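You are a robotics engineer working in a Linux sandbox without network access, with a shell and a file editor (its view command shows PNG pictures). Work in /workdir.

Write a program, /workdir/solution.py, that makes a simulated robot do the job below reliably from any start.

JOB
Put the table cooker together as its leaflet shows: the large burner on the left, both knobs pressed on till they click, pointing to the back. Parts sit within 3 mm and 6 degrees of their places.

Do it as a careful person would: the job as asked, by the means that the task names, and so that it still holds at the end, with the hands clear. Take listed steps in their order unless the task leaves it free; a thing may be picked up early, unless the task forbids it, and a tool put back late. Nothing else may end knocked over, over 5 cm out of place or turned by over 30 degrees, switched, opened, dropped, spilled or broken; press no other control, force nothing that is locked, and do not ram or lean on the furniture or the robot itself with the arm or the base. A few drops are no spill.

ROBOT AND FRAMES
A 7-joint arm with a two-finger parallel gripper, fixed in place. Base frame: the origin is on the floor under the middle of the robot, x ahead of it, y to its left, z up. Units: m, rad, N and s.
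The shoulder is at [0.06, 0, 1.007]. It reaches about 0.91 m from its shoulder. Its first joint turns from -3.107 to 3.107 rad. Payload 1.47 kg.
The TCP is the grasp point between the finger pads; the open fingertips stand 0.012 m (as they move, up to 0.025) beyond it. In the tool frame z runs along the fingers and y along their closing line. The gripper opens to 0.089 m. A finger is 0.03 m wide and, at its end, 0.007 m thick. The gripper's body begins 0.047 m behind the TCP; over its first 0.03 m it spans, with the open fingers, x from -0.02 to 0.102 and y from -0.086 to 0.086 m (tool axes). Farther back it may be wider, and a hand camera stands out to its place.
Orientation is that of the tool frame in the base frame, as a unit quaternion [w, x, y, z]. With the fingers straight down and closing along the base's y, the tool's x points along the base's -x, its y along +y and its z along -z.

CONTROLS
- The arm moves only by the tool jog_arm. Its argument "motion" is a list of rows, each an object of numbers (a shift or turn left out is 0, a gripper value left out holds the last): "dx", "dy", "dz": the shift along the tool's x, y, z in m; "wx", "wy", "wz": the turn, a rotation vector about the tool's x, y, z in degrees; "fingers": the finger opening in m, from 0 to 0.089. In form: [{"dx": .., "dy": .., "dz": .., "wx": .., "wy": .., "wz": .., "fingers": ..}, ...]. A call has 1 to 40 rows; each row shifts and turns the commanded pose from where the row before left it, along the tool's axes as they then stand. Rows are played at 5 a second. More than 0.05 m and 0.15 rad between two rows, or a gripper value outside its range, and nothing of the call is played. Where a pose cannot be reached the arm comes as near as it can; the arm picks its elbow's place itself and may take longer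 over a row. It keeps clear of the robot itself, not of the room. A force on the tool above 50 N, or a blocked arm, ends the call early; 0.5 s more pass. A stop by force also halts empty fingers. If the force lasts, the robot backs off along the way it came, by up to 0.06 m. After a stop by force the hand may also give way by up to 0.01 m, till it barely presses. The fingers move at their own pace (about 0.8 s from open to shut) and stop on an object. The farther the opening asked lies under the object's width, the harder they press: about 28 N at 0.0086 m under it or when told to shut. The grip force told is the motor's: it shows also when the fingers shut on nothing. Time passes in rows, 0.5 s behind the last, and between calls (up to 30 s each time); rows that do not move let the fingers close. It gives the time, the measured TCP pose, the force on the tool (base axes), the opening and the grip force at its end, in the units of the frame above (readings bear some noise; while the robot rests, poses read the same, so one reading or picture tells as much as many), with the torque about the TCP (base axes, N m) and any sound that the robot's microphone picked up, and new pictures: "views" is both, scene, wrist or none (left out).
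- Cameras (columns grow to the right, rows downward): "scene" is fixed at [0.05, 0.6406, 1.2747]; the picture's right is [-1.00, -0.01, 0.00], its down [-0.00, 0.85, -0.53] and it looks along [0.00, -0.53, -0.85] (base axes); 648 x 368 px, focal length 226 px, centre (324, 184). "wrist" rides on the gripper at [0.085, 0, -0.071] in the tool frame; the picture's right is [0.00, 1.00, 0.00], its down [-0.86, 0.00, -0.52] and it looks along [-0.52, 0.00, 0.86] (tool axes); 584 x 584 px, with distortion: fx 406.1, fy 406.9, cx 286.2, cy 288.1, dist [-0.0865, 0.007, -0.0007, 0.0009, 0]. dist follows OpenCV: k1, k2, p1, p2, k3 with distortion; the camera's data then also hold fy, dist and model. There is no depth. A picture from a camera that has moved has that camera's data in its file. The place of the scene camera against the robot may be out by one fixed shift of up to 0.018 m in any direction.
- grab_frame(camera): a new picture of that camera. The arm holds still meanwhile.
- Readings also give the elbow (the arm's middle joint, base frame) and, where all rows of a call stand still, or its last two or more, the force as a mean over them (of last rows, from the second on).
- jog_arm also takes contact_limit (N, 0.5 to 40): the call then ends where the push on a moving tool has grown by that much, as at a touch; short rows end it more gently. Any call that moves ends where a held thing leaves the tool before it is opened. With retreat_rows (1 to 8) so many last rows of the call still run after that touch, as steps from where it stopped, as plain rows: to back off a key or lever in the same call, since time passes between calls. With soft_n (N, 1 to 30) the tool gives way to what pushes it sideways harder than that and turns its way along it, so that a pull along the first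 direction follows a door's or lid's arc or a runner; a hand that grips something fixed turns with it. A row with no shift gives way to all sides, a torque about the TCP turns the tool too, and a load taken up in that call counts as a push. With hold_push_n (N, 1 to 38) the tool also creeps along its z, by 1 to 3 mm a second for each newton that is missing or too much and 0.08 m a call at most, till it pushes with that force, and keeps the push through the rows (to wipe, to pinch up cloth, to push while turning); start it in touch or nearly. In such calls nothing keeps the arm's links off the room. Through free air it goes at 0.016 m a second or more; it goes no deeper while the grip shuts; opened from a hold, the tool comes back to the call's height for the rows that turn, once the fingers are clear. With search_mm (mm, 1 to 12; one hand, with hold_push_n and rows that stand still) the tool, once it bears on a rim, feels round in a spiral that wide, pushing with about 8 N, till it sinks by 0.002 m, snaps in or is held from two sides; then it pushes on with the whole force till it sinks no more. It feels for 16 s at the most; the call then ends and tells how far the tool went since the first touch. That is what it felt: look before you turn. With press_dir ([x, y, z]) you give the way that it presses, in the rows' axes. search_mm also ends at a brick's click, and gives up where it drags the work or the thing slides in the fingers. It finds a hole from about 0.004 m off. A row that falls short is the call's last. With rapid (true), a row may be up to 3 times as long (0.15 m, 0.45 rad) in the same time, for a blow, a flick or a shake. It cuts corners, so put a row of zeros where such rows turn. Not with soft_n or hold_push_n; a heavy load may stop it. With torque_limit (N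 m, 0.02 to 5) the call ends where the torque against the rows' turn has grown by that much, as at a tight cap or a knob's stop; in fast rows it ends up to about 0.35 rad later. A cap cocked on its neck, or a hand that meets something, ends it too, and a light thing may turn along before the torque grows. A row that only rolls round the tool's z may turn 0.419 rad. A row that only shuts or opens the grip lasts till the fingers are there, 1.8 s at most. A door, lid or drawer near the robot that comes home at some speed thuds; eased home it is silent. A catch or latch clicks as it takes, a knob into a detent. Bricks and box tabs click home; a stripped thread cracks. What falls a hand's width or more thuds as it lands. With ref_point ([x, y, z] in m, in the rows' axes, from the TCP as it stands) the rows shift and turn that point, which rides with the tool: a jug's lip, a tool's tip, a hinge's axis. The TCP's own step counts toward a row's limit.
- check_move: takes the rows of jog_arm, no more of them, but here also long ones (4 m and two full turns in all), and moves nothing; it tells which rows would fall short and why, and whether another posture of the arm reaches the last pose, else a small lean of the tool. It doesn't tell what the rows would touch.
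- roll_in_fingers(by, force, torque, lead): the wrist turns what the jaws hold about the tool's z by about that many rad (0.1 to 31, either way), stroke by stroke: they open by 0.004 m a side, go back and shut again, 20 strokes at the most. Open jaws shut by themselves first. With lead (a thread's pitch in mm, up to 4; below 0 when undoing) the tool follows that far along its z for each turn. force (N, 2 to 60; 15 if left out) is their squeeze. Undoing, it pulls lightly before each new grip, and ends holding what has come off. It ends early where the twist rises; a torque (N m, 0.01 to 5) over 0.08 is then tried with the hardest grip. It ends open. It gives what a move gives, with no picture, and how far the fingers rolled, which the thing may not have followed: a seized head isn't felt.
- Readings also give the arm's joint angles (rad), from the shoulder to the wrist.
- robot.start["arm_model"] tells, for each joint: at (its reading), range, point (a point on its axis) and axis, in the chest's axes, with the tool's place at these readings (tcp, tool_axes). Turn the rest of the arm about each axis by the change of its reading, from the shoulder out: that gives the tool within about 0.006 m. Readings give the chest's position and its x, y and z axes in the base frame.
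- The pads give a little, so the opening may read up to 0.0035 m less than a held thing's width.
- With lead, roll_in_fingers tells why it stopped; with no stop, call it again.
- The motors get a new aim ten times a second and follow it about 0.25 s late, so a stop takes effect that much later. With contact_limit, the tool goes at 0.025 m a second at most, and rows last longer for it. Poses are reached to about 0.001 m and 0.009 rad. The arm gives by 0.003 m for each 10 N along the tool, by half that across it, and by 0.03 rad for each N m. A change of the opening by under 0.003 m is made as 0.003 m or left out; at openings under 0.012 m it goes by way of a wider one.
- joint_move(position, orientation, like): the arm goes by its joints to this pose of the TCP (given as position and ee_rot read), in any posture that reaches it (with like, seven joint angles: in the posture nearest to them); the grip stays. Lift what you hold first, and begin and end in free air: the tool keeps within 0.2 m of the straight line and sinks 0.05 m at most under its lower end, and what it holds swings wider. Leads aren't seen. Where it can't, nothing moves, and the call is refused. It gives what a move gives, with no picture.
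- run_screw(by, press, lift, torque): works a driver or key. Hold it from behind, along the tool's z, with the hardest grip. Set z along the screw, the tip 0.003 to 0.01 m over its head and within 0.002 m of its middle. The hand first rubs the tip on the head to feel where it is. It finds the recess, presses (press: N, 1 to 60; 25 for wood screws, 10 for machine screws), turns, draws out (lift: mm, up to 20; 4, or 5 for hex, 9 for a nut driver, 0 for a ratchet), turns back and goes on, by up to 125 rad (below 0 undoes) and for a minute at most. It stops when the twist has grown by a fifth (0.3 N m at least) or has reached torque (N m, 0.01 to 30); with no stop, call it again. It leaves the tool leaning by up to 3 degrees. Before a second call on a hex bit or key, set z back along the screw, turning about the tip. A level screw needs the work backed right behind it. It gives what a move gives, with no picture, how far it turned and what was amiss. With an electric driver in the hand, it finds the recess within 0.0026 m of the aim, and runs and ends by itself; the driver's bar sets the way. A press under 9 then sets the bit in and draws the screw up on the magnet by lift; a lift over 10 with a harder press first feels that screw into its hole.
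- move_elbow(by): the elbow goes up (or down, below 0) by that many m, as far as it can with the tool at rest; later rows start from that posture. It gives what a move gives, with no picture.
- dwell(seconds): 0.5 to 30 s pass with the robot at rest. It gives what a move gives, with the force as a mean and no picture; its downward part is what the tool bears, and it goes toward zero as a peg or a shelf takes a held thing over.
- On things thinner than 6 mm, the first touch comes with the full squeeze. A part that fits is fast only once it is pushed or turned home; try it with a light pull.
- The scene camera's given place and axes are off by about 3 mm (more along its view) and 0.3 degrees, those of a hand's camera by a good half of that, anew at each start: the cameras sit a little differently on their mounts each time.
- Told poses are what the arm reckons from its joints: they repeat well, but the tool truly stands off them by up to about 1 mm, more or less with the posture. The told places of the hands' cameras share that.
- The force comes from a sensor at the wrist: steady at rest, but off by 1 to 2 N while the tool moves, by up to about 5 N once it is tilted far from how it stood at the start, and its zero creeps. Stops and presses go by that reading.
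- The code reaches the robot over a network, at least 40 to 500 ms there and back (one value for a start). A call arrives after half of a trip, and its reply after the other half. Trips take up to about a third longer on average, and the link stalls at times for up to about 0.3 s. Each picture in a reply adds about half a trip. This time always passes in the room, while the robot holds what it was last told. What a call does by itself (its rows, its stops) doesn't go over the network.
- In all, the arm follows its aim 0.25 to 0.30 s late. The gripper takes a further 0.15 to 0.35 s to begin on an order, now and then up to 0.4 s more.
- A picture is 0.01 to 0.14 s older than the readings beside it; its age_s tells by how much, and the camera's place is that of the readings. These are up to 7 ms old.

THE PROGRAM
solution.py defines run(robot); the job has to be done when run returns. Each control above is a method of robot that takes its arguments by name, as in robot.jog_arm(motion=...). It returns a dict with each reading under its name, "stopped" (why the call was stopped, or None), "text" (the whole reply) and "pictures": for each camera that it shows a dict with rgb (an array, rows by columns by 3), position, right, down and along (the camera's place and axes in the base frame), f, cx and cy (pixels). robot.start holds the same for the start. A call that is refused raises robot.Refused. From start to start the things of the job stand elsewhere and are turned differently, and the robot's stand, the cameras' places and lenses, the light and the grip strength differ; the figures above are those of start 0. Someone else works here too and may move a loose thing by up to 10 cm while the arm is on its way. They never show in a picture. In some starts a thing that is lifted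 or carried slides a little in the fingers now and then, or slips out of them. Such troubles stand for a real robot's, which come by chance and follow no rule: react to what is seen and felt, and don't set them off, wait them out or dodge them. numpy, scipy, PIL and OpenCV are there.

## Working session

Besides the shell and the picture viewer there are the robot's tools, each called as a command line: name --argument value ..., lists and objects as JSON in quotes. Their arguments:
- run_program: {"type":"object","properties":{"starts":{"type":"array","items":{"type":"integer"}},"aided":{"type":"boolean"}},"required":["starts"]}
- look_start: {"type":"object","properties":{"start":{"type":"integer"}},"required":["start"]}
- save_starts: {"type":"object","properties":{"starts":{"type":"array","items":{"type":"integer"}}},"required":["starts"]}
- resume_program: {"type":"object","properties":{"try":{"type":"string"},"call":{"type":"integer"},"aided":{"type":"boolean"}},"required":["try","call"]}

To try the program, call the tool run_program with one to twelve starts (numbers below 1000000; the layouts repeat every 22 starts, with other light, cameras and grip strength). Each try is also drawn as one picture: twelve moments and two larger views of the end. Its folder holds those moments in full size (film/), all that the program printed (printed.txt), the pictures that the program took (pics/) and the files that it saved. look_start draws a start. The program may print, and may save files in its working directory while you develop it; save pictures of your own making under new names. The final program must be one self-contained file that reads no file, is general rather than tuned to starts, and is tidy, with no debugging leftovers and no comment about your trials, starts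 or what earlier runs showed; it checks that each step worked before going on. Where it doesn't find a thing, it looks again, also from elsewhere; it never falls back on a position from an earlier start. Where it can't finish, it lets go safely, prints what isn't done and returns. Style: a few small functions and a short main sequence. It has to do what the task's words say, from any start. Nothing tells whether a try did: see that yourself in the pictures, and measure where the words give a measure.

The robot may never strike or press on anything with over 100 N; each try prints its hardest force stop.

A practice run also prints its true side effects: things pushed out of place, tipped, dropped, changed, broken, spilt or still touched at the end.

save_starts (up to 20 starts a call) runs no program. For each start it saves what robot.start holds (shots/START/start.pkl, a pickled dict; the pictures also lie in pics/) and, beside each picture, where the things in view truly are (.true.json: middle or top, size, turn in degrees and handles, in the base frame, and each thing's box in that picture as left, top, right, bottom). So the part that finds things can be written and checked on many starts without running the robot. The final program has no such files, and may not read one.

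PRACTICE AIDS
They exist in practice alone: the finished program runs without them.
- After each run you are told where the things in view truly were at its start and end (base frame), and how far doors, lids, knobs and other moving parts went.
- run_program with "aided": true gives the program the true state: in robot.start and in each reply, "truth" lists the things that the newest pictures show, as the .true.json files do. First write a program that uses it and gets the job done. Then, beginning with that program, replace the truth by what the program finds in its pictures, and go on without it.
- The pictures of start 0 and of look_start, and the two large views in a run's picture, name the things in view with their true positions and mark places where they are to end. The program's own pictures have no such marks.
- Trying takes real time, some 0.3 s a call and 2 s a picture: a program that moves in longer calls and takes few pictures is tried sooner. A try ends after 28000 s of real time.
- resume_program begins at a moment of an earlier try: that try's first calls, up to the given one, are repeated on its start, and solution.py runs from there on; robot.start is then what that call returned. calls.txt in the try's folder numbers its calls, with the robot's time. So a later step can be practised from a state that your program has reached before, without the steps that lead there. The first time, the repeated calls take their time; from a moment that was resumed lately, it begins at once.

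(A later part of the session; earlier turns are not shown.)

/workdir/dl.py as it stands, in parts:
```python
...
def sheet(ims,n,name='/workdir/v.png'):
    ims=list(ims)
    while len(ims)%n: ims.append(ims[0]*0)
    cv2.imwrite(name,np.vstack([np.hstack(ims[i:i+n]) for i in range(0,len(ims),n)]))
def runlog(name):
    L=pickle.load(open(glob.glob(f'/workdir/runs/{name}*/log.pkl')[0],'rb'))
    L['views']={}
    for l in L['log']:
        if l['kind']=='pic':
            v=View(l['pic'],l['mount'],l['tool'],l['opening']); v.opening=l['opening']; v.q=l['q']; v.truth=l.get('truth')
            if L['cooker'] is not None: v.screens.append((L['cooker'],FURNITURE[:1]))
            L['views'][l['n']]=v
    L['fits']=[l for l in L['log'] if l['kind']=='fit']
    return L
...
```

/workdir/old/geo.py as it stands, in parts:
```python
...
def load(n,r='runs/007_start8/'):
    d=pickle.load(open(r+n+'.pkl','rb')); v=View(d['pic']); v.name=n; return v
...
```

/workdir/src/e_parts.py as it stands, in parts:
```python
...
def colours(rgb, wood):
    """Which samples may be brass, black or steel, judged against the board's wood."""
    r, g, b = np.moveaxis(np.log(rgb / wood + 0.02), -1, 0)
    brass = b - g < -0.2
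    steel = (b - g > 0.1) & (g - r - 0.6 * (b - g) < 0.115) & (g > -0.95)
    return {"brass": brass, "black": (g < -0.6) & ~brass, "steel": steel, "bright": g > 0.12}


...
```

```bash
cd /workdir && sed -n '/^  206 /,/^  570 /p' runs/011_start21/trace.txt | grep -v "score 0.[0-2]" | cut -c1-190; echo ==11;  sed -n '/^  200 /,/^  470 /p' runs/011_start11/trace.txt | grep -v "score 0.[0-2]" | cut -c1-190 | head -50
```

```text
  206    approach#105 pick miss [0.6 0.3 0.4] [-0.2  0.1  0.1] 
  207    grip#106 gap 22.0 N 27.7 F [ 0.1 -0.1  0. ]
  209    JOG#107 ['carry', 'sweep'] stopped: stopped in row 5: the held thing left the tool; the commanded pose is now the measured one F [ 0.8  0.1 -0.3] gap 0.0 []
  209   FAIL carry -> False #107
  218   FAIL examine -> None #112
  228   FAIL examine -> None #116
  240   FAIL examine -> None #120
  251   FAIL examine -> None #124
  272 survey 38 leads #133
  288   FAIL examine -> None #137
  300   recognise small burner base [249.3  59.  -34.9] T123 score 0.65 pics [139, 141] | err [-1.3  0.2 -0.1] tilt 123/125
  310   recognise small burner base [249.7  59.5 -34.9] T123 score 0.62 pics [143, 145] | err [-0.7  0.4 -0.1] tilt 123/125
  310   plan: none
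  314   plan: pitch 130 w 43 | pick lean 22 roll 64 spare 45 crowd 0.1 | put [ 329.5 -168.3  -34.4] T124 lean 6 roll -0 spare 113
  320    fit pick small burner base pic 149 d [-0.1 -0.4 -0.   0.  -0.  -0. ] share 0.62 | err [-0.9  0.  -0.3] tilt 123/125
  325    approach#152 pick miss [-0.2 -0.1 -0.6] [-0.1 -0.1 -0.3] 
  327    grip#153 gap 43.6 N 27.3 F [ 0.4 -0.2 -0.3]
  336    in_hand pic 158 d [-1.2  0.1  1.3  1.6 -0.4 -0. ] share 0.51 | err [-1.8  0.1 -0.5] tilt 124/126
  338    in_hand pic 160 d [ 0.8  0.2  0.   0.1 -0.   0.2] share 0.51 | err [-0.5 -0.1 -0.3] tilt 124/126
  338    fit line_up sockets pic 160 d [ 0.  0.  0. -0. -0. -0.] share 0.00 
  342    approach#162 set_down miss [ 0.5  0.5 -1.2] [ 0.3 -0.2 -0. ] stopped
  354   recognise small burner base [ 326.9 -166.2  -34. ] T125 score 0.65 pics [167, 169] | err [-0.2 -0.3  0.4] tilt 125/125
  364   recognise small burner base [ 327.  -166.4  -34.1] T125 score 0.63 pics [171, 173] | err [-0.4 -0.5  0.4] tilt 125/125
  364   plan: none
  368   plan: pitch 80 w 43 | pick lean 45 roll -6 spare 286 crowd 0.0 | put [ 334.8 -178.4  -56. ] T55 lean 25 roll 45 spare 52
  373    fit pick small burner base pic 177 d [ 0.4  0.   0.1 -0.   0.   0. ] share 0.31 | err [-0.7 -0.6  0.7] tilt 125/125
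  373   FAIL pick -> False #177
  383   recognise small burner base [ 326.6 -167.   -32.8] T128 score 0.59 pics [180, 182] | err [-0.4 -0.5  0.9] tilt 128/125
  393   recognise small burner base [ 326.9 -166.4  -34.1] T125 score 0.60 pics [184, 186] | err [-0.3 -0.5  0.4] tilt 125/125
  393   plan: none
  397   plan: pitch 80 w 43 | pick lean 45 roll -6 spare 286 crowd 0.0 | put [ 334.8 -178.4  -56. ] T55 lean 25 roll 45 spare 52
  402    fit pick small burner base pic 190 d [ 0.7  0.1  0.1 -0.1  0.   0. ] share 0.28 | err [-0.8 -0.6  1. ] tilt 125/125
  402   FAIL pick -> False #190
  412   recognise small burner base [ 326.7 -166.3  -33.9] T125 score 0.63 pics [193, 195] | err [-0.4 -0.3  0.5] tilt 125/125
  412   plan: none
  417   plan: pitch 80 w 43 | pick lean 46 roll -7 spare 285 crowd 0.0 | put [ 334.8 -178.4  -56. ] T55 lean 25 roll 45 spare 52
  421    fit pick small burner base pic 199 d [ 0.4 -0.4  0.1 -0.  -0.   0. ] share 0.33 | err [-0.5 -0.7  0.7] tilt 125/125
  421   FAIL pick -> False #199
  431   recognise small burner base [ 326.9 -166.5  -34. ] T125 score 0.62 pics [202, 204] | err [-0.3 -0.6  0.4] tilt 125/125
  441   recognise small burner base [ 326.7 -166.5  -34.2] T125 score 0.62 pics [206, 208] | err [-0.5 -0.5  0.4] tilt 125/125
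  441   plan: none
  445   plan: pitch 80 w 43 | pick lean 46 roll -7 spare 284 crowd 0.0 | put [ 334.8 -178.4  -56. ] T55 lean 25 roll 45 spare 52
  450    fit pick small burner base pic 212 d [ 0.2 -0.1  0.1 -0.   0.   0. ] share 0.33 | err [-0.7 -0.7  0.5] tilt 125/125
  450   FAIL pick -> False #212
  460   recognise small burner base [ 326.8 -166.8  -33.4] T126 score 0.58 pics [215, 217] | err [-0.4 -0.5  0.7] tilt 126/125
  470   recognise small burner base [ 326.7 -166.3  -34. ] T125 score 0.62 pics [219, 221] | err [-0.5 -0.3  0.4] tilt 125/125
  470   plan: none
  474   plan: pitch 90 w 43 | pick lean 35 roll -2 spare 272 crowd 0.0 | put [ 334.7 -182.3  -56. ] T55 lean 35 roll 59 spare 46
  478    fit pick small burner base pic 225 d [-0.2  0.1  0.1 -0.   0.   0. ] share 0.40 | err [-0.4 -0.2  0.1] tilt 125/125
  483    approach#228 pick miss [-0.2  0.7 -0.3] [-0.1  0.  -0.1] 
  485    grip#229 gap 43.6 N 27.2 F [ 0.2 -0.3 -0.1]
  495    in_hand pic 234 d [-1.9  0.1  2.4  1.   1.8  0.1] share 0.63 | err [-1.8  1.8  0. ] tilt 57/54
  497    in_hand pic 236 d [-0.1  0.   0.   0.  -0.1 -0.1] share 0.64 | err [-1.7  2.1 -0.4] tilt 55/53
  497    fit line_up sockets pic 236 d [-0. -0. -0. -0.  0.  0.] share 0.73 
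  501    approach#238 set_down miss [ 0.7  0.3 -1.2] [-0.3 -0.1  0.1] stopped
  516   recognise small burner base [ 336.7 -181.7  -56.1] T54 score 0.54 pics [243, 245] | err [ 0.  -0.2  1.1] tilt 54/53
  525   recognise small burner base [ 336.6 -181.7  -56.1] T54 score 0.53 pics [247, 249] | err [-0.1 -0.1  1.1] tilt 54/53
  525   plan: pitch 14 w 22 | pick lean 40 roll -125 spare 188 crowd 0.2 | put [97.   0.   1.7] T0 lean 14 roll 2 spare 126
  535    fit pick small burner base pic 251 d [ 1.  -0.4 -0.  -0.  -0.   0. ] share 0.66 | err [-0.2  0.5  0.3] tilt 54/53
  540    approach#254 pick miss [1.3 0.1 0.1] [0.2 0.2 0.1] 
  541    grip#255 gap 22.0 N 28.4 F [-0.1  0.4  0.2]
  552    in_hand pic 260 d [ 0.6  0.2 -0.   0.   0.4 -0. ] share 0.47 | err [-0.7 -0.1  0.8] tilt 0/2
  552    fit line_up sockets pic 260 d [-0.2 -0.1  0.  -0.   0.  -0. ] share 0.86 
  557    approach#263 insert miss [ 0.1  0.5 11.1] [-0.2 -0.2 -0.2] stopped
  564    press#264 8 {'search_mm': 4} [95.6 -6.7 58.1] T165 F [-1.6 -1.2  1.1] False clock: 563.8 / position: [0.5766, 0.3846, 0.876] / ee_rot: [-0.041, 0.948, 0.289, 0.124] / wrist_force: [
  567    fit sits small burner base pic 267 d [-0.8  0.8 -0.1  0.7  0.1  0. ] share 0.72 | err [-0.9 -0.3  0. ] tilt 1/0
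  567 DONE small burner base #267 q3 0.29
  577   recognise large flame ring [240.9 -86.5 -66.1] T0 score 0.67 pics [270, 272] | err [-0.6 -0.5  0. ] tilt 0/0
  577   plan: pitch 0 w 57 | pick lean 0 roll 37 spare 104 crowd 0.0 | put [-97.   0.  26.] T0 lean 0 roll 4 spare 77
  581    fit pick large flame ring pic 274 d [ 0.1  0.1  0.   0.  -0.1 -0. ] share 0.64 | err [-0.5 -0.5  0. ] tilt 0/0
  586    approach#277 pick miss [-0.5 -0.3 -0.6] [-0.3  0.1  0.1] 
  588    grip#278 gap 55.2 N 27.1 F [-0.6  0.7 -0.4]
  596    in_hand pic 283 d [-0.5  0.4  0.  -0.1  0.1  0. ] share 0.67 | err [0.3 0.3 1. ] tilt 0/1
  596    fit line_up sockets pic 283 d [ 0.2 -0.   0.   0.   0.   0. ] share 0.69 
  602    approach#286 insert miss [ 0.5 -0.1  0.9] [-0.2  0.3  0. ] 
  606    fit sits large flame ring pic 289 d [ 0.7 -0.4  0.3  0.4  0.7  0. ] share 0.58 | err [ 0.3 -0.1  0. ] tilt 1/0
  606 DONE large flame ring #289 q3 0.39
  616   recognise small flame ring [-265.4 -201.9  -66.1] T0 score 0.68 pics [292, 294] | err [-0.7 -0.7 -0.3] tilt 0/0
  616   plan: pitch 0 w 44 | pick lean 0 roll -29 spare 239 crowd 0.0 | put [97.  0. 26.] T0 lean 0 roll 2 spare 63
  621    fit pick small flame ring pic 296 d [-0.3  0.2 -0.  -0.1 -0.  -0. ] share 0.75 | err [-0.8 -1.  -0.3] tilt 0/0
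  626    approach#299 pick miss [0.5 0.2 0.4] [ 0.5 -0.   0.1] 
  628    grip#300 gap 42.0 N 27.5 F [-0.7  0.1 -0.4]
  636    in_hand pic 305 d [-0.   0.   0.1 -0.1  0.3 -0. ] share 0.67 | err [-0.2 -0.3  0.1] tilt 1/0
  636    fit line_up sockets pic 305 d [-0.2 -0.  -0.   0.   0.  -0. ] share 0.80 
  643    approach#308 insert miss [ 0.1  0.1 -0.2] [ 0.   0.3 -0.4] 
  646    fit sits small flame ring pic 311 d [ 0.7 -0.1  0.1 -0.4  0.9 -0. ] share 0.67 | err [-0.3  0.1  0.1] tilt 1/0
  646 DONE small flame ring #311 q3 0.44
  656   recognise large burner cap [ 180.7 -247.9  -68.8] T19 score 0.90 pics [314, 316] | err [-0.4  0.3 -0.2] tilt 19/19
  656   plan: pitch 7 w 58 | pick lean 13 roll -12 spare 323 crowd 0.0 | put [-97.   0.  36.] T0 lean 7 roll 4 spare 49
  661    fit pick large burner cap pic 318 d [-0.1  0.  -0.  -0.1 -0.1 -0. ] share 0.87 | err [-0.5  0.2 -0.3] tilt 19/19
  666    approach#321 pick miss [-0.3  0.1  0.7] [0.3 0.3 0.1] 
  668    grip#322 gap 56.8 N 27.6 F [-0.3  0.  -0.7]
  676    in_hand pic 327 d [-0.1  0.3 -0.  -0.2 -0.4  0.3] share 0.63 | err [-0.2  0.3  0.5] tilt 1/1
  676    fit line_up sockets pic 327 d [-0.  -0.1  0.   0.   0.   0. ] share 0.70 
  682    approach#330 insert miss [-0.7  0.6  0.3] [0.  0.2 0.2] stopped
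  685    fit sits large burner cap pic 333 d [ 0.5  0.7  0.1  0.6  0.3 -0. ] share 0.73 | err [ 0.3 -0.5 -0.4] tilt 1/0
  685 DONE large burner cap #333 q3 0.55
  695   recognise small burner cap [-200.1 -195.   -66.2] T0 score 0.90 pics [336, 338] | err [-0.5 -0.8 -0.7] tilt 0/0
  695   plan: pitch 0 w 44 | pick lean 0 roll -6 spare 259 crowd 0.0 | put [97.  0. 36.] T0 lean 0 roll 2 spare 61
  700    fit pick small burner cap pic 340 d [-0.1  0.1  0.1 -0.   0.1 -0. ] share 0.88 | err [-0.6 -0.9 -0.6] tilt 0/0
  705    approach#343 pick miss [ 0.5 -0.  -0.5] [-0.  -0.2  0.2] 
  707    grip#344 gap 43.2 N 27.6 F [-0.6  0.2 -0.7]
  715    in_hand pic 349 d [ 0.1  0.5  0.   0.3 -1.6 -0. ] share 0.62 | err [-0.8  0.1 -0.6] tilt 2/0
  715    fit line_up sockets pic 349 d [-0. -0.  0. -0.  0. -0.] share 0.78 
  720    approach#352 insert miss [-0.2 -0.1 -0.2] [ 0.1 -0.4  0.1] 
  724    fit sits small burner cap pic 355 d [ 0.2  0.8  0.1  1.1  1.5 -0. ] share 0.59 | err [-0.1  0.5 -0.2] tilt 2/0
  724 DONE small burner cap #355 q3 0.66
  736   recognise pan support [-323.1   49.1  -66.1] T0 score 0.83 pics [359, 361] | err [-0.5 -0.3 -0.5] tilt 0/0
  736   plan: pitch 8 w 5 | pick lean 8 roll 14 spare 65 crowd 0.0 | put [-97.   0.   0.] T0 lean 8 roll -44 spare 134
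  742    fit pick pan support pic 363 d [-0.1 -0.1  0.1 -0.   0.  -0. ] share 0.75 | err [-0.5 -0.4 -0.5] tilt 0/0
  747    approach#366 pick miss [0.6 0.2 0.8] [-0.4  0.3  0.2] 
  749    grip#367 gap 4.8 N 26.8 F [-0.8 -0.1 -0.7]
  757    in_hand pic 372 d [ 0.1  0.3  3.4 -0.1 -1.7 -0.2] share 0.32 | err [-0.7  1.1 -0.4] tilt 1/5
  759    in_hand pic 374 d [-0.1 -0.1 -3.3  0.3 -3.4  0. ] share 0.66 | err [ 0.2  0.  -0.4] tilt 4/4
  761    in_hand pic 376 d [-0.4  0.  -0.  -0.   0.   0. ] share 0.61 | err [ 0.3 -0.7 -0.9] tilt 0/0
  761    fit line_up sockets pic 376 d [ 0.2 -0.1  0.   0.  -0.   0. ] share 0.62 
  767    approach#379 insert miss [-0.1  0.4 -0.3] [-0.1  0.1 -0. ] stopped
  771    fit sits pan support pic 382 d [ 0.5  0.2 -0.2  0.1 -0.  -0. ] share 0.57 | err [-0.7  0.1 -0.4] tilt 0/0
  771 DONE pan support #382 q3 0.01
  782   recognise pan support [423.   40.9 -71.6] T7 score 0.82 pics [385, 387] | err [0.  0.4 0.3] tilt 7/7
  782   plan: pitch 48 w 5 | pick lean 43 roll 40 spare 28 crowd 0.0 | put [97.  0.  0.] T0 lean 48 roll 35 spare 243
  789    fit pick pan support pic 389 d [-0.  0. -0.  0.  0.  0.] share 0.78 | err [0.  0.4 0.3] tilt 7/7
  794    approach#392 pick miss [-0.  -0.1 -0.6] [ 0.1 -0.  -0.1] 
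  795    grip#393 gap 4.8 N 26.7 F [ 0.3  0.  -0.3]
  803    in_hand pic 398 d [-3.4  0.3  3.7  0.1 -9.5 -0. ] share 0.38 | err [-0.8 -0.1 -3.4] tilt 9/4
  806    in_hand pic 400 d [-0.   0.  -2.  -0.   5.  -0.1] share 0.76 | err [ 0.1 -0.4 -0.3] tilt 5/5
  808    in_hand pic 402 d [-0.1 -0.1  0.   0.1 -0.1  0. ] share 0.72 | err [-0.2 -0.3  0.1] tilt 0/0
  808    fit line_up sockets pic 402 d [-0.1 -0.1  0.   0.  -0.   0. ] share 0.74 
  813    approach#405 insert miss [-0.  -0.3  0.3] [ 0.2  0.1 -0.1] 
  818    fit sits pan support pic 408 d [-0.5 -0.  -0.   0.   0.1  0.2] share 0.67 | err [-0.4 -0.4 -0.1] tilt 0/0
  818 DONE pan support #408 q3 -1.32
  830   recognise knob bezel [ -93.4 -197.3  -66.1] T0 score 0.80 pics [411, 413] | err [-0.8 -0.8 -0.2] tilt 0/0
  830   plan: pitch 0 w 42 | pick lean 0 roll -35 spare 284 crowd 0.0 | put [-40. -99.   0.] T0 lean 0 roll -1 spare 181
  836    fit pick knob bezel pic 415 d [ 0.1 -0.3  0.  -0.   0.2 -0. ] share 0.71 | err [-0.5 -0.7 -0.1] tilt 0/0
  841    approach#418 pick miss [-0.2 -0.6  0.8] [-0.1 -0.2  0.2] 
  843    grip#419 gap 41.6 N 28.4 F [-0.5  0.1 -0.3]
  850    in_hand pic 424 d [-0.4  0.3 -0.   0.  -0.4  0. ] share 0.71 | err [-1.  -0.7  0.3] tilt 1/0
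  850    fit line_up sockets pic 424 d [-0.1 -0.1  0.  -0.  -0.  -0. ] share 0.58 
  856    approach#427 insert miss [-0.2  0.1  0.3] [ 0.2  0.2 -0.3] stopped
  860    fit sits knob bezel pic 430 d [ 0.7  0.4  0.2 -0.5  1.4  0. ] share 0.57 | err [-0.2  0.2  0. ] tilt 2/0
  860 DONE knob bezel #430 q3 -1.92
  870   recognise knob bezel [  92.4 -197.   -66.1] T0 score 0.78 pics [433, 435] | err [-0.3 -0.3 -0. ] tilt 0/0
  870   plan: pitch 0 w 42 | pick lean 0 roll 32 spare 264 crowd 0.0 | put [ 40. -99.   0.] T0 lean 0 roll 6 spare 174
  874    fit pick knob bezel pic 437 d [ 0.2 -0.2  0.  -0.   0.1  0. ] share 0.74 | err [-0.2 -0.5 -0. ] tilt 0/0
  879    approach#440 pick miss [-0.5 -0.2 -0.2] [-0.2 -0.6  0. ] 
  881    grip#441 gap 41.6 N 27.3 F [-0.3  0.   0. ]
  888    in_hand pic 446 d [-0.6  0.3 -0.  -0.  -0.2  0. ] share 0.73 | err [-1.   0.1  0.2] tilt 0/1
  888    fit line_up sockets pic 446 d [-0.1 -0.   0.  -0.  -0.   0. ] share 0.53 
  894    approach#449 insert miss [-0.2  0.4  0.1] [-0.1  0.1  0.1] stopped
  898    fit sits knob bezel pic 452 d [ 0.5 -0.   0.  -1.3  1.8  0. ] share 0.52 | err [-0.1 -0.2 -0. ] tilt 2/0
  898 DONE knob bezel #452 q3 -1.95
  907   recognise gas knob [ -30.8 -166.5  -66.1] T0 score 0.78 pics [455, 457] | err [-0.2 -0.  -0. ] tilt 0/0
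  918   recognise gas knob [ -30.6 -166.8  -66.1] T0 score 0.79 pics [459, 461] | err [-0.3 -0.4 -0. ] tilt 0/0
  918   plan: pitch 7 w 12 | pick lean 7 roll 32 spare 283 crowd 0.0 | put [-40. -99.   8.] T0 lean 7 roll -1 spare 211
  923    fit pick gas knob pic 463 d [ 0.1  0.2  0.   0.   0.  -0.5] share 0.75 | err [-0.1 -0.4 -0. ] tilt 0/0
  928    approach#466 pick miss [ 0.  -0.1  0.7] [-0.1 -0.1 -0.2] 
  930    grip#467 gap 12.0 N 27.5 F [-0.1 -0.1  0. ]
  937    in_hand pic 472 d [-0.4  0.2 -0.  -0.  -0.1 -0.2] share 0.75 | err [-0.  -0.3  0.3] tilt 0/1
  937    fit line_up sockets pic 472 d [-0.3  0.1  0.  -0.   0.  -0. ] share 0.61 
  942    approach#475 insert miss [-0.1  0.3  1.4] [ 0.1 -0.1  0.1] stopped
  943    press#476 10 {} [ -40.7 -101.3   46.9] T173 F [-2.1 -4.6  9.9] False 
  945    press#477 17 {} [ -40.7 -101.3   46.8] T173 F [-3.7 -8.  17.6] False 
  947    JOG#478 ['click_on', 'press'] stopped: None F [ -5.  -10.6  21.5] gap 12.0 ['heard: snap']
  947    press#478 24 {} [ -40.6 -102.    45.9] T173 F [ -5.  -10.6  21.5] True 
  948    press#479 2 {} [ -40.5 -101.9   45.9] T173 F [-1.7 -2.9  1. ] True 
  952    fit sits gas knob pic 482 d [-0.2  0.1  0.3  0.3 -0.  -0.2] share 0.72 | err [-0.6 -0.6  0.4] tilt 0/0
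  952 DONE gas knob #482 q3 -1.77
  962   recognise gas knob [  31.4 -197.   -66.1] T0 score 0.81 pics [485, 487] | err [-0.7  0.4  0.1] tilt 0/0
  962   plan: pitch 7 w 12 | pick lean 7 roll -46 spare 301 crowd 0.0 | put [ 40. -99.   8.] T0 lean 7 roll -9 spare 204
  970    fit pick gas knob pic 489 d [ 0.3  0.1  0.   0.  -0.  -0. ] share 0.77 | err [-0.4  0.4  0.1] tilt 0/0
  974    approach#492 pick miss [-0.1 -0.3  0.8] [ 0.3 -0.2 -0.2] 
  976    grip#493 gap 12.0 N 27.3 F [-0.5  0.  -0.1]
  983    in_hand pic 498 d [-0.6  0.2 -0.  -0.1  0.2 -0.1] share 0.72 | err [-0.3 -0.1 -1. ] tilt 0/0
  983    fit line_up sockets pic 498 d [-0.2  0.3  0.  -0.   0.   0. ] share 0.66 
  988    approach#501 insert miss [-0.5 -0.3  0.7] [-0.1  0.1 -0. ] stopped
  990    press#502 10 {} [  39.4 -101.9   46.2] T173 F [-4.7 -6.3 10.3] False 
  991    press#503 17 {} [  39.4 -101.9   46.1] T173 F [-4.6 -6.9 15.1] False 
  993    press#504 24 {} [  39.3 -101.9   46. ] T173 F [ -7.1 -10.1  22.7] False 
  995    JOG#505 ['click_on', 'press'] stopped: None F [-10.4 -15.4  31.1] gap 12.0 ['heard: snap']
  995    press#505 31 {} [  39.5 -102.3   45. ] T173 F [-10.4 -15.4  31.1] True 
  996    press#506 2 {} [  39.6 -102.2   45. ] T173 F [-2.4 -2.6  0.8] True 
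 1000    fit sits gas knob pic 509 d [-0.1  0.1  0.3  0.3 -0.1 -0.5] share 0.73 | err [-0.6 -0.5  0.5] tilt 0/0
 1000 DONE gas knob #509 q3 -1.76
==11
```

```bash
cd /workdir && grep -A60 "recognise gas knob" runs/011_start11/trace.txt | grep -v "^[a-z]" | cut -c1-200 | sed -n '20,75p'; grep -h -E "press#" runs/011_start*/trace.txt | grep True | grep -v " 2 {}" | awk '{print $3}' | sort | uniq -c
```

```text
  911    fit pick gas knob pic 423 d [-0.2 -0.2 -0.  -0.  -0.  -1.3] share 0.69 | err [-1.  -0.7  0.8] tilt 27/28
  917    approach#426 pick miss [-1.5 -0.5  0.6] [-0.3 -0.6 -0.4] 
  918    grip#427 gap 12.1 N 27.9 F [-1.1 -0.3  0.5]
  920    JOG#428 ['carry', 'sweep'] stopped: None F [-0.7  0.3 -0.4] gap 12.1 ["out of reach, approached as far as the arm can: row 1 (row 1: the arm can't take that pose from this posture; short by 0
  920    SWEEP missed by 149 ['set_down', 'carry'] [ 0.86  0.03 -0.18  2.82  0.68 -0.07 -0.86] clock: 919.5
  930    in_hand pic 432 d [ 0.3  0.2  0.  -0.   0.1  0.1] share 0.71 | err [-0.2 -0.5  0.1] tilt 0/2
  930    fit line_up sockets pic 432 d [-0.  0.  0. -0.  0.  0.] share 0.00 
  934    approach#434 set_down miss [ 0.5 -0.   0.5] [-0.  -0.1  0.1] stopped
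  952   recognise gas knob [-279.9 -179.7  -66.1] T0 score 0.71 pics [439, 441] | err [-0.8 -1.1  0.5] tilt 0/0
  952   plan: pitch 14 w 12 | pick lean 14 roll -30 spare 286 crowd 0.0 | put [ 40. -99.   8.] T0 lean 14 roll -14 spare 226
  959    fit pick gas knob pic 443 d [ 0.4  0.2 -0.  -0.  -0.1  0.6] share 0.75 | err [-0.5 -0.9  0.5] tilt 0/0
  964    approach#446 pick miss [ 0.  -0.3 -0. ] [ 0.2  0.1 -0.2] 
  966    grip#447 gap 12.1 N 28.2 F [ 0.   1.4 -0.2]
  975    in_hand pic 452 d [ 0.   0.2  0.   0.1 -0.   0.1] share 0.78 | err [-0.9 -0.7  0.3] tilt 0/0
  975    fit line_up sockets pic 452 d [-0.1  0.3  0.  -0.   0.   0. ] share 0.66 
  980    approach#455 insert miss [ 0.2 -0.2  1.9] [-0.1 -0.1  0.2] stopped
  982    press#456 10 {} [  39.9 -105.6   47.8] T166 F [-3.9 -0.5  9.2] False 
  984    press#457 17 {} [  39.9 -105.6   47.7] T166 F [-8.1 -2.3 17.7] False 
  986    press#458 24 {} [  40.  -105.6   47.5] T166 F [-11.6  -3.7  24.3] False 
  988    JOG#459 ['click_on', 'press'] stopped: None F [-17.4  -6.4  32. ] gap 12.1 ['heard: snap']
  988    press#459 31 {} [  40.  -105.8   46.4] T166 F [-17.4  -6.4  32. ] True 
  990    press#460 2 {} [  39.9 -105.7   46.4] T166 F [-1.4 -0.5  1.7] True 
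  993    fit sits gas knob pic 463 d [-0.1  0.1  0.  -0.2 -0.2 -0.2] share 0.69 | err [-0.5 -1.   0.4] tilt 0/0
  993 DONE gas knob #463 q3 -0.48
      2 17
      3 24
     10 31
      1 38
```

```bash
cd /workdir && sed -n '/^  193 DONE/,/^  480 /p' runs/011_start11/trace.txt | grep -E "recog|plan|survey|fit pick" | cut -c1-150 | awk '!/score 0.[01]/' | head -40; echo; sed -n '/^  209 /,/^  300 /p' runs/011_start21/trace.txt | cut -c1-150 | head -24; python3 - <<'EOF'
import pickle
d=pickle.load(open('/workdir/shots/2/start.pkl','rb'))
print(d.keys()); print(d['arm_model'])
EOF
```

```text
  206   recognise small burner base [491.7 -88.7 -78.1] T0 score 0.40 pics [92, 94] | err [-1.5  0.5  0.2] tilt 0/125
  206   recognise small burner base [476.8 -89.4 -45.8] T125 score 0.59 pics [92, 94] | err [-0.4 -0.9  0.1] tilt 125/125
  216   recognise small burner base [476.5 -89.6 -45.8] T125 score 0.58 pics [96, 98] | err [-0.8 -0.7  0.1] tilt 125/125
  216   plan: none
  221   plan: pitch 160 w 43 | pick lean 35 roll 45 spare 26 crowd 1.1 | put [ 380.5 -190.7  -34.3] T124 lean 36 roll -91 spare 58
  227    fit pick small burner base pic 102 d [ 0.2  0.2  0.   0.   0.1 -0. ] share 0.49 | err [-0.7 -0.5 -0. ] tilt 126/125
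  269   recognise small burner base [ 392.2 -200.8  -11.8] T120 score 0.20 pics [120, 122] | err [ -2.9 -15.6  24. ] tilt 120/124
  269   recognise small burner base [ 366.3 -180.9  -66.1] T0 score 0.27 pics [120, 122] | err [-4.7 -0.7  0.5] tilt 0/124
  281   recognise small burner base [ 324.1 -273.6  -31.7] T123 score 0.37 pics [124, 126] | err [-89.  -15.9   3.4] tilt 123/124
  281   recognise small burner base [ 370.2 -170.7  -56.7] T67 score 0.21 pics [124, 126] | err [  0.6 -15.4  -2.5] tilt 67/124
  295   recognise small burner base [  68.3 -201.7  -66.1] T0 score 0.21 pics [128, 130] | err [-206.4  219.7    0.7] tilt 0/124
  295   recognise small burner base [-119.6 -248.3  -75.1] T0 score 0.24 pics [128, 130] | err [-359.9  337.8   -8.2] tilt 0/124
  295   recognise small burner base [  56.5 -300.9  -66.6] T17 score 0.26 pics [128, 130] | err [-292.7  173.1   -0.5] tilt 17/124
  306   recognise small burner base [-64.4 -21.   30.5] T120 score 0.24 pics [132, 134] | err [-142.8  453.2   66.4] tilt 120/124
  306   recognise small burner base [ 38.6 -45.1  31.6] T124 score 0.25 pics [132, 134] | err [-102.2  323.5   66.1] tilt 124/124
  328 survey 40 leads #143
  341   recognise small burner base [  86.4 -207.8  -36.4] T115 score 0.28 pics [145, 147] | err [-207.5  218.7    1.2] tilt 115/124
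  341   recognise small burner base [-119.8 -248.1  -75. ] T0 score 0.23 pics [145, 147] | err [-359.8  338.    -8. ] tilt 0/124
  352   recognise small burner base [109.9  43.7  15.3] T56 score 0.26 pics [149, 151] | err [ -2.7 330.7  72.5] tilt 56/124
  352   recognise small burner base [ 31.7 163.8 -44.1] T129 score 0.20 pics [149, 151] | err [ 59.2 460.  -11.5] tilt 129/124
  364   recognise small burner base [  95.9 -191.4  -66.1] T0 score 0.23 pics [153, 155] | err [-181.2  204.5    0.6] tilt 0/124
  364   recognise small burner base [ 173.5 -183.2  -34.1] T125 score 0.26 pics [153, 155] | err [-140.3  139.4    0.4] tilt 125/124
  376   recognise small burner base [ 380.  -189.1  -34.8] T124 score 0.62 pics [157, 159] | err [-0.8  0.5 -0.1] tilt 124/124
  376   plan: none
  381   plan: pitch 90 w 43 | pick lean 34 roll 89 spare 76 crowd 0.0 | put [ 380.5 -190.6  -56. ] T55 lean 35 roll 89 spare 58
  389    fit pick small burner base pic 163 d [-0.2  0.2  0.1 -0.   0.  -0. ] share 0.48 | err [-0.6  0.5 -0.2] tilt 124/124
  428   recognise small burner base [ 366.2 -179.8  -16.2] T136 score 0.26 pics [181, 183] | err [ -2.  -11.1  14.1] tilt 136/53
  428   recognise small burner base [ 381.2 -192.3  -56. ] T55 score 0.58 pics [181, 183] | err [-0.8  0.2  0.9] tilt 55/53
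  439   recognise small burner base [ 381.  -192.5  -56. ] T55 score 0.59 pics [185, 187] | err [-1.   0.3  1. ] tilt 55/53
  439   plan: pitch 28 w 22 | pick lean 31 roll -69 spare 121 crowd 0.7 | put [97.   0.   1.7] T0 lean 28 roll -1 spare 176
  447    fit pick small burner base pic 189 d [ 0.8 -0.2 -0.   0.1 -0.1 -0. ] share 0.76 | err [-0.5  0.6  0.5] tilt 54/53
  485   recognise large flame ring [ 253.1 -239.3  -66. ] T0 score 0.76 pics [207, 209] | err [-0.9 -0.4  0.3] tilt 0/0
  485   plan: pitch 0 w 57 | pick lean 0 roll 13 spare 200 crowd 0.0 | put [-97.   0.  26.] T0 lean 0 roll 1 spare 78
  490    fit pick large flame ring pic 211 d [ 1.1 -0.3 -0.   0.  -0.1  0. ] share 0.71 | err [ 0.1 -0.9  0.3] tilt 0/0
  531   recognise small flame ring [-265.6 -201.8  -66. ] T0 score 0.61 pics [231, 233] | err [-1.3 -0.   0.4] tilt 0/0
  531   plan: pitch 0 w 44 | pick lean 0 roll 0 spare 256 crowd 0.0 | put [97.  0. 26.] T0 lean 0 roll -1 spare 51
  536    fit pick small flame ring pic 235 d [ 0.4 -0.6 -0.  -0.  -0.1  0. ] share 0.64 | err [-0.5 -0.   0.4] tilt 0/0
  575   recognise large burner cap [ 170.5 -212.   -66.2] T0 score 0.91 pics [253, 255] | err [-0.9 -0.7 -0.2] tilt 0/0
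  575   plan: pitch 0 w 58 | pick lean 0 roll 22 spare 226 crowd 0.0 | put [-97.   0.  36.] T0 lean 0 roll 1 spare 76
  580    fit pick large burner cap pic 257 d [ 0.2  0.2  0.   0.   0.1 -0. ] share 0.89 | err [-0.6 -0.6 -0.1] tilt 0/0

  209    JOG#107 ['carry', 'sweep'] stopped: stopped in row 5: the held thing left the tool; the commanded pose is now the measured one F [ 0.8  0.1 -
  209   FAIL carry -> False #107
  218   recognise small burner base [277.8  58.4 -66.1] T0 score 0.04 pics [110, 112] | err [ 30.4 -32.3   0.4] tilt 0/125
  218   recognise small burner base [584.6 -97.9 -39.2] T144 score 0.28 pics [110, 112] | err [ 153.1 -342.5   -9.3] tilt 144/125
  218   recognise small burner base [479.  178.3 -46.1] T111 score 0.08 pics [110, 112] | err [259.3 -52.7  -7.4] tilt 111/125
  218   recognise small burner base [194.7  41.7  29.7] T115 score 0.20 pics [110, 112] | err [-60.   17.6  66.9] tilt 115/125
  218   FAIL examine -> None #112
  228   recognise small burner base [277.7  57.9 -66.1] T0 score 0.04 pics [114, 116] | err [ 30.  -32.6   0.4] tilt 0/125
  228   recognise small burner base [ 584.2 -101.3  -39.2] T144 score 0.27 pics [114, 116] | err [ 150.7 -344.8   -9.3] tilt 144/125
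  228   recognise small burner base [458.6 186.9 -78. ] T0 score 0.03 pics [114, 116] | err [251.5 -52.  -11.4] tilt 0/125
  228   recognise small burner base [186.3  50.3  35.3] T133 score 0.20 pics [114, 116] | err [-58.5  15.8  67.3] tilt 133/125
  228   FAIL examine -> None #116
  240   recognise small burner base [-72.4  -5.9  -0.1] T0 score 0.20 pics [118, 120] | err [-277.7  146.2   66.2] tilt 0/125
  240   recognise small burner base [  77.3 -183.3  -66.1] T0 score 0.12 pics [118, 120] | err [-278.9  -86.     0.4] tilt 0/125
  240   recognise small burner base [ -43.  -282.3  -44.5] T128 score 0.16 pics [118, 120] | err [-423.6  -94.8  -11.2] tilt 128/125
  240   recognise small burner base [ 91.8 180.4 -78. ] T0 score 0.02 pics [118, 120] | err [-31.8 181.3 -11.7] tilt 0/125
  240   FAIL examine -> None #120
  251   recognise small burner base [-434.6 -129.8  -66.1] T0 score 0.04 pics [122, 124] | err [-633.6  287.    -0.1] tilt 0/125
  251   recognise small burner base [-208.5 -151.7  -66.1] T0 score 0.07 pics [122, 124] | err [-475.8  123.6    0.1] tilt 0/125
  251   recognise small burner base [-273.2 -177.1  -56.3] T53 score 0.24 pics [122, 124] | err [-525.4  143.7    1.8] tilt 53/125
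  251   recognise small burner base [-443.  -271.9  -68.9] T49 score 0.21 pics [122, 124] | err [-745.7  176.9   -9.7] tilt 49/125
  251   FAIL examine -> None #124
  272 survey 38 leads #133
  288   recognise small burner base [446.3 183.3 -78. ] T0 score 0.05 pics [135, 137] | err [239.8 -46.8 -11.4] tilt 0/125
dict_keys(['stopped', 'text', 'clock', 'position', 'ee_rot', 'wrist_force', 'torque', 'finger_gap', 'gripper_force', 'joint angles', 'elbow', 'chest position', 'chest axes', 'pictures', 'arm_model'])
{'at': [1.17024, -0.55833, -0.50737, 2.05617, -0.2597, 1.58458, -2.41536], 'range': [[-3.05433, 3.05433], [-2.02458, 2.05949], [-3.05433, 3.05433], [-0.05236, 3.15905], [-3.05433, 3.05433], [-1.65806, 3.10669], [-3.05433, 3.05433]], 'point': [[0.06, 0.0, 0.0], [0.06, 0.0, 0.0], [-0.0005, -0.143, 0.2485], [0.0381, -0.1171, 0.2728], [0.3067, 0.0947, 0.3524], [0.3067, 0.0947, 0.3524], [0.3635, 0.1452, 0.2555]], 'axis': [[0.0, 0.0, 1.0], [-0.9209, 0.3899, 0.0], [-0.2066, -0.4879, 0.8481], [-0.6441, 0.7203, 0.2575], [0.7478, 0.6638, 0.0139], [-0.6639, 0.7479, 0.0006], [-0.0003, 0.0005, -1.0]], 'slides': [False, False, False, False, False, False, False], 'tcp': [0.3635, 0.1452, 0.1057], 'tool_axes': [[-1.0, 0.0002, 0.0004], [0.0002, 1.0, 0.0006], [-0.0003, 0.0005, -1.0]]}
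```

```bash
cd /workdir && cat > t11.py <<'EOF'
from dl import *
ims=[]
for run,ns in (('011_start11',(120,122)),('011_start21',(110,)),('011_start2',(52,))):
    L=runlog(run)
    for n in ns:
        v=L['views'][n]; m=colours(v.rgb,L['wood'])
        o=np.zeros_like(v.rgb); o[m['steel']]=(255,128,0); o[m['black']]+=(0,0,200); o[m['brass']]=(0,255,255); o[m['bright']&m['steel']]=(255,220,160)
        ims+= [cv2.resize(v.rgb[...,::-1].clip(0,255).astype(np.uint8),(450,450)),cv2.resize(o.clip(0,255).astype(np.uint8),(450,450))]
sheet(ims,4)
EOF
python3 t11.py
```

```text
Traceback (most recent call last):
  File "/workdir/t11.py", line 6, in <module>
    v=L['views'][n]; m=colours(v.rgb,L['wood'])
      ~~~~~~~~~~^^^
KeyError: 52
```

View /workdir/v.png

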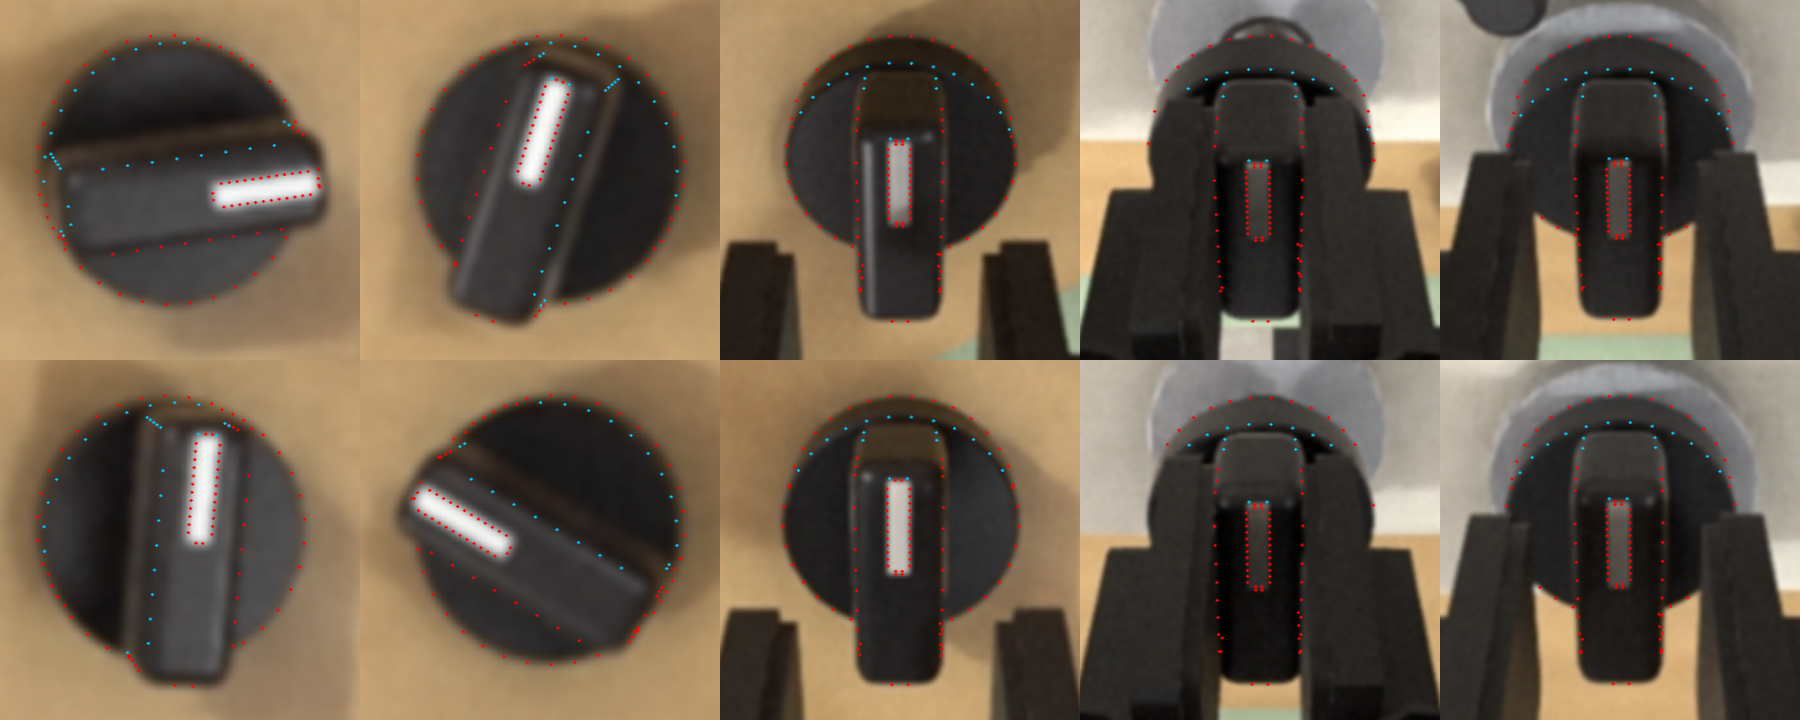

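```bash
cd /workdir && sed -i "s#glob.glob(f'/workdir/runs/{name}\*/log.pkl')\[0\]#sorted(glob.glob(f'/workdir/runs/{name}*/log.pkl'),key=len)[0]#" dl.py && python3 t11.py
```

```text
(no output)
```

View /workdir/v.png

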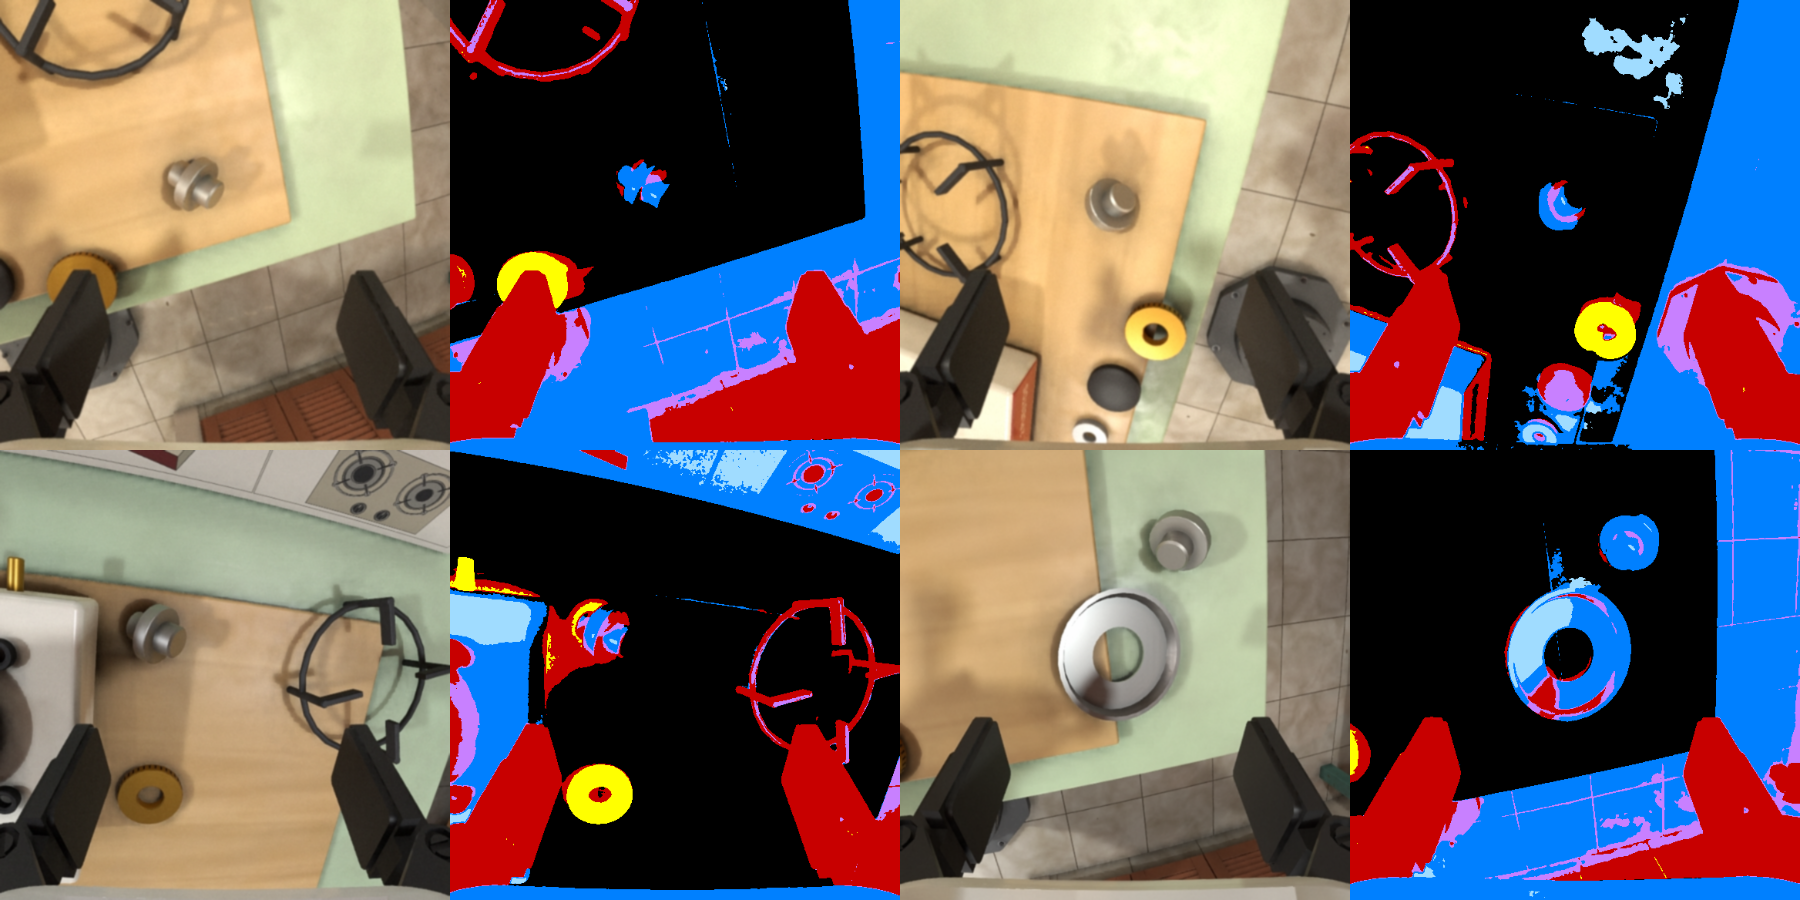

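```bash
cd /workdir && cat > hs.py <<'EOF'
import glob,re,sys,numpy as np
for f in sorted(glob.glob(f'/workdir/runs/{sys.argv[1]}*/trace.txt')):
    name=''
    for l in open(f):
        m=re.search(r'fit pick (.*) pic',l)
        if m: name=m.group(1)
        m=re.search(r'in_hand pic (\d+) d \[(.*?)\] share ([\d.]+)',l)
        if m:
            d=np.array(m.group(2).split(),float)
            if np.abs(d[:3]).max()>1.3 or np.abs(d[3:]).max()>2.5 or float(m.group(3))<.45: print(f.split('/')[-2][4:],name,l.strip()[5:150])
        if 'left the tool' in l: print(f.split('/')[-2][4:],name,l.strip()[:110])
EOF
python3 hs.py 011; grep -h "sits" runs/011*/trace.txt | grep -o "sits .* pic\|share [0-9.]*" | paste - - | sort | awk '{k=$2" "$3" "$4; v=$NF; if(!(k in m)||v<m[k])m[k]=v} END{for(k in m)print k,m[k]}' | sort
```

```text
start1 drip dish   in_hand pic 93 d [-0.8  0.3 -0.   0.1  0.1  0.3] share 0.41 | err [ 0.4 -0.4  0.4] tilt 1/1
start1 large burner base   in_hand pic 115 d [ 0.2 -0.1 -0.   0.2  0.2 -0. ] share 0.36 | err [ 0.4  0.4 -0.1] tilt 0/0
start1 small burner base   in_hand pic 137 d [-0.6 -0.   1.4 -0.2  2.6  0. ] share 0.44 | err [-0.2  0.2 -1.7] tilt 2/0
start1 small burner base   in_hand pic 139 d [ 0.3  0.1  0.   0.1 -0.  -0. ] share 0.44 | err [ 0.4  0.4 -1.5] tilt 0/3
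start1 gas knob   in_hand pic 378 d [-0.7  0.   2.8  0.2 -2.  -0.1] share 0.69 | err [0.3 0.4 0.2] tilt 2/2
start11 small burner base   in_hand pic 111 d [-2.5 -0.1  1.6 -0.   0.7 -0.1] share 0.50 | err [-0.8 -0.8 -2.5] tilt 123/122
start11 small burner base   in_hand pic 172 d [-1.   0.   1.5  0.7  1.1  0.4] share 0.62 | err [-0.4  1.6 -0.4] tilt 56/56
start11 knob bezel   in_hand pic 355 d [-1.1  0.1  1.4  0.2 -2.4 -0. ] share 0.72 | err [-0.6 -1.4 -1. ] tilt 2/0
start18 large burner base   in_hand pic 87 d [-0.9 -0.2 -0.5 -0.2  0.1  0.3] share 0.42 | err [1.1 1.  1.1] tilt 0/0
start20 drip dish  in_hand pic 39 d [-1.7  0.1 -0.4 -0.8 -0.2 -0.1] share 0.50 | err [ 0.6 -0.  -0.5] tilt 1/1
start21 drip dish  in_hand pic 43 d [-1.7  0.1  1.1  0.5 -0.9 -0.1] share 0.41 | err [-1.6 -0.1 -0.5] tilt 1/1
start21 drip dish  in_hand pic 45 d [ 0.  -0.1 -2.2 -1.4  1.7  0. ] share 0.56 | err [-0.3 -0.5  0.7] tilt 2/2
start21 large burner base   in_hand pic 89 d [-0.4  0.1 -0.   0.1  0.   0. ] share 0.42 | err [-0.7 -0.4 -0.5] tilt 1/0
start21 small burner base 209    JOG#107 ['carry', 'sweep'] stopped: stopped in row 5: the held thing left the tool; the commanded pose 
start21 small burner base   in_hand pic 234 d [-1.9  0.1  2.4  1.   1.8  0.1] share 0.63 | err [-1.8  1.8  0. ] tilt 57/54
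start21 pan support   in_hand pic 372 d [ 0.1  0.3  3.4 -0.1 -1.7 -0.2] share 0.32 | err [-0.7  1.1 -0.4] tilt 1/5
start21 pan support   in_hand pic 374 d [-0.1 -0.1 -3.3  0.3 -3.4  0. ] share 0.66 | err [ 0.2  0.  -0.4] tilt 4/4
start21 pan support   in_hand pic 398 d [-3.4  0.3  3.7  0.1 -9.5 -0. ] share 0.38 | err [-0.8 -0.1 -3.4] tilt 9/4
start21 pan support   in_hand pic 400 d [-0.   0.  -2.  -0.   5.  -0.1] share 0.76 | err [ 0.1 -0.4 -0.3] tilt 5/5
start3 large burner base   in_hand pic 87 d [ 0.2 -0.  -0.   0.1  0.2 -0. ] share 0.44 | err [-0.3  0.7  0.9] tilt 1/1
start3 small flame ring   in_hand pic 153 d [-3.   0.1  2.6  0.2 -1.8  0.2] share 0.70 | err [-1.5 -0.5 -1.4] tilt 2/1
start3 knob bezel   in_hand pic 288 d [-0.9  0.2  1.4 -0.1 -2.1 -0. ] share 0.66 | err [-0.5 -0.3 -0.3] tilt 2/1
drip dish pic 0.55
gas knob pic 0.68
knob bezel pic 0.47
large burner base 0.56
large burner cap 0.57
large flame ring 0.55
pan support pic 0.51
small burner base 0.50
small burner cap 0.53
small flame ring 0.49
```

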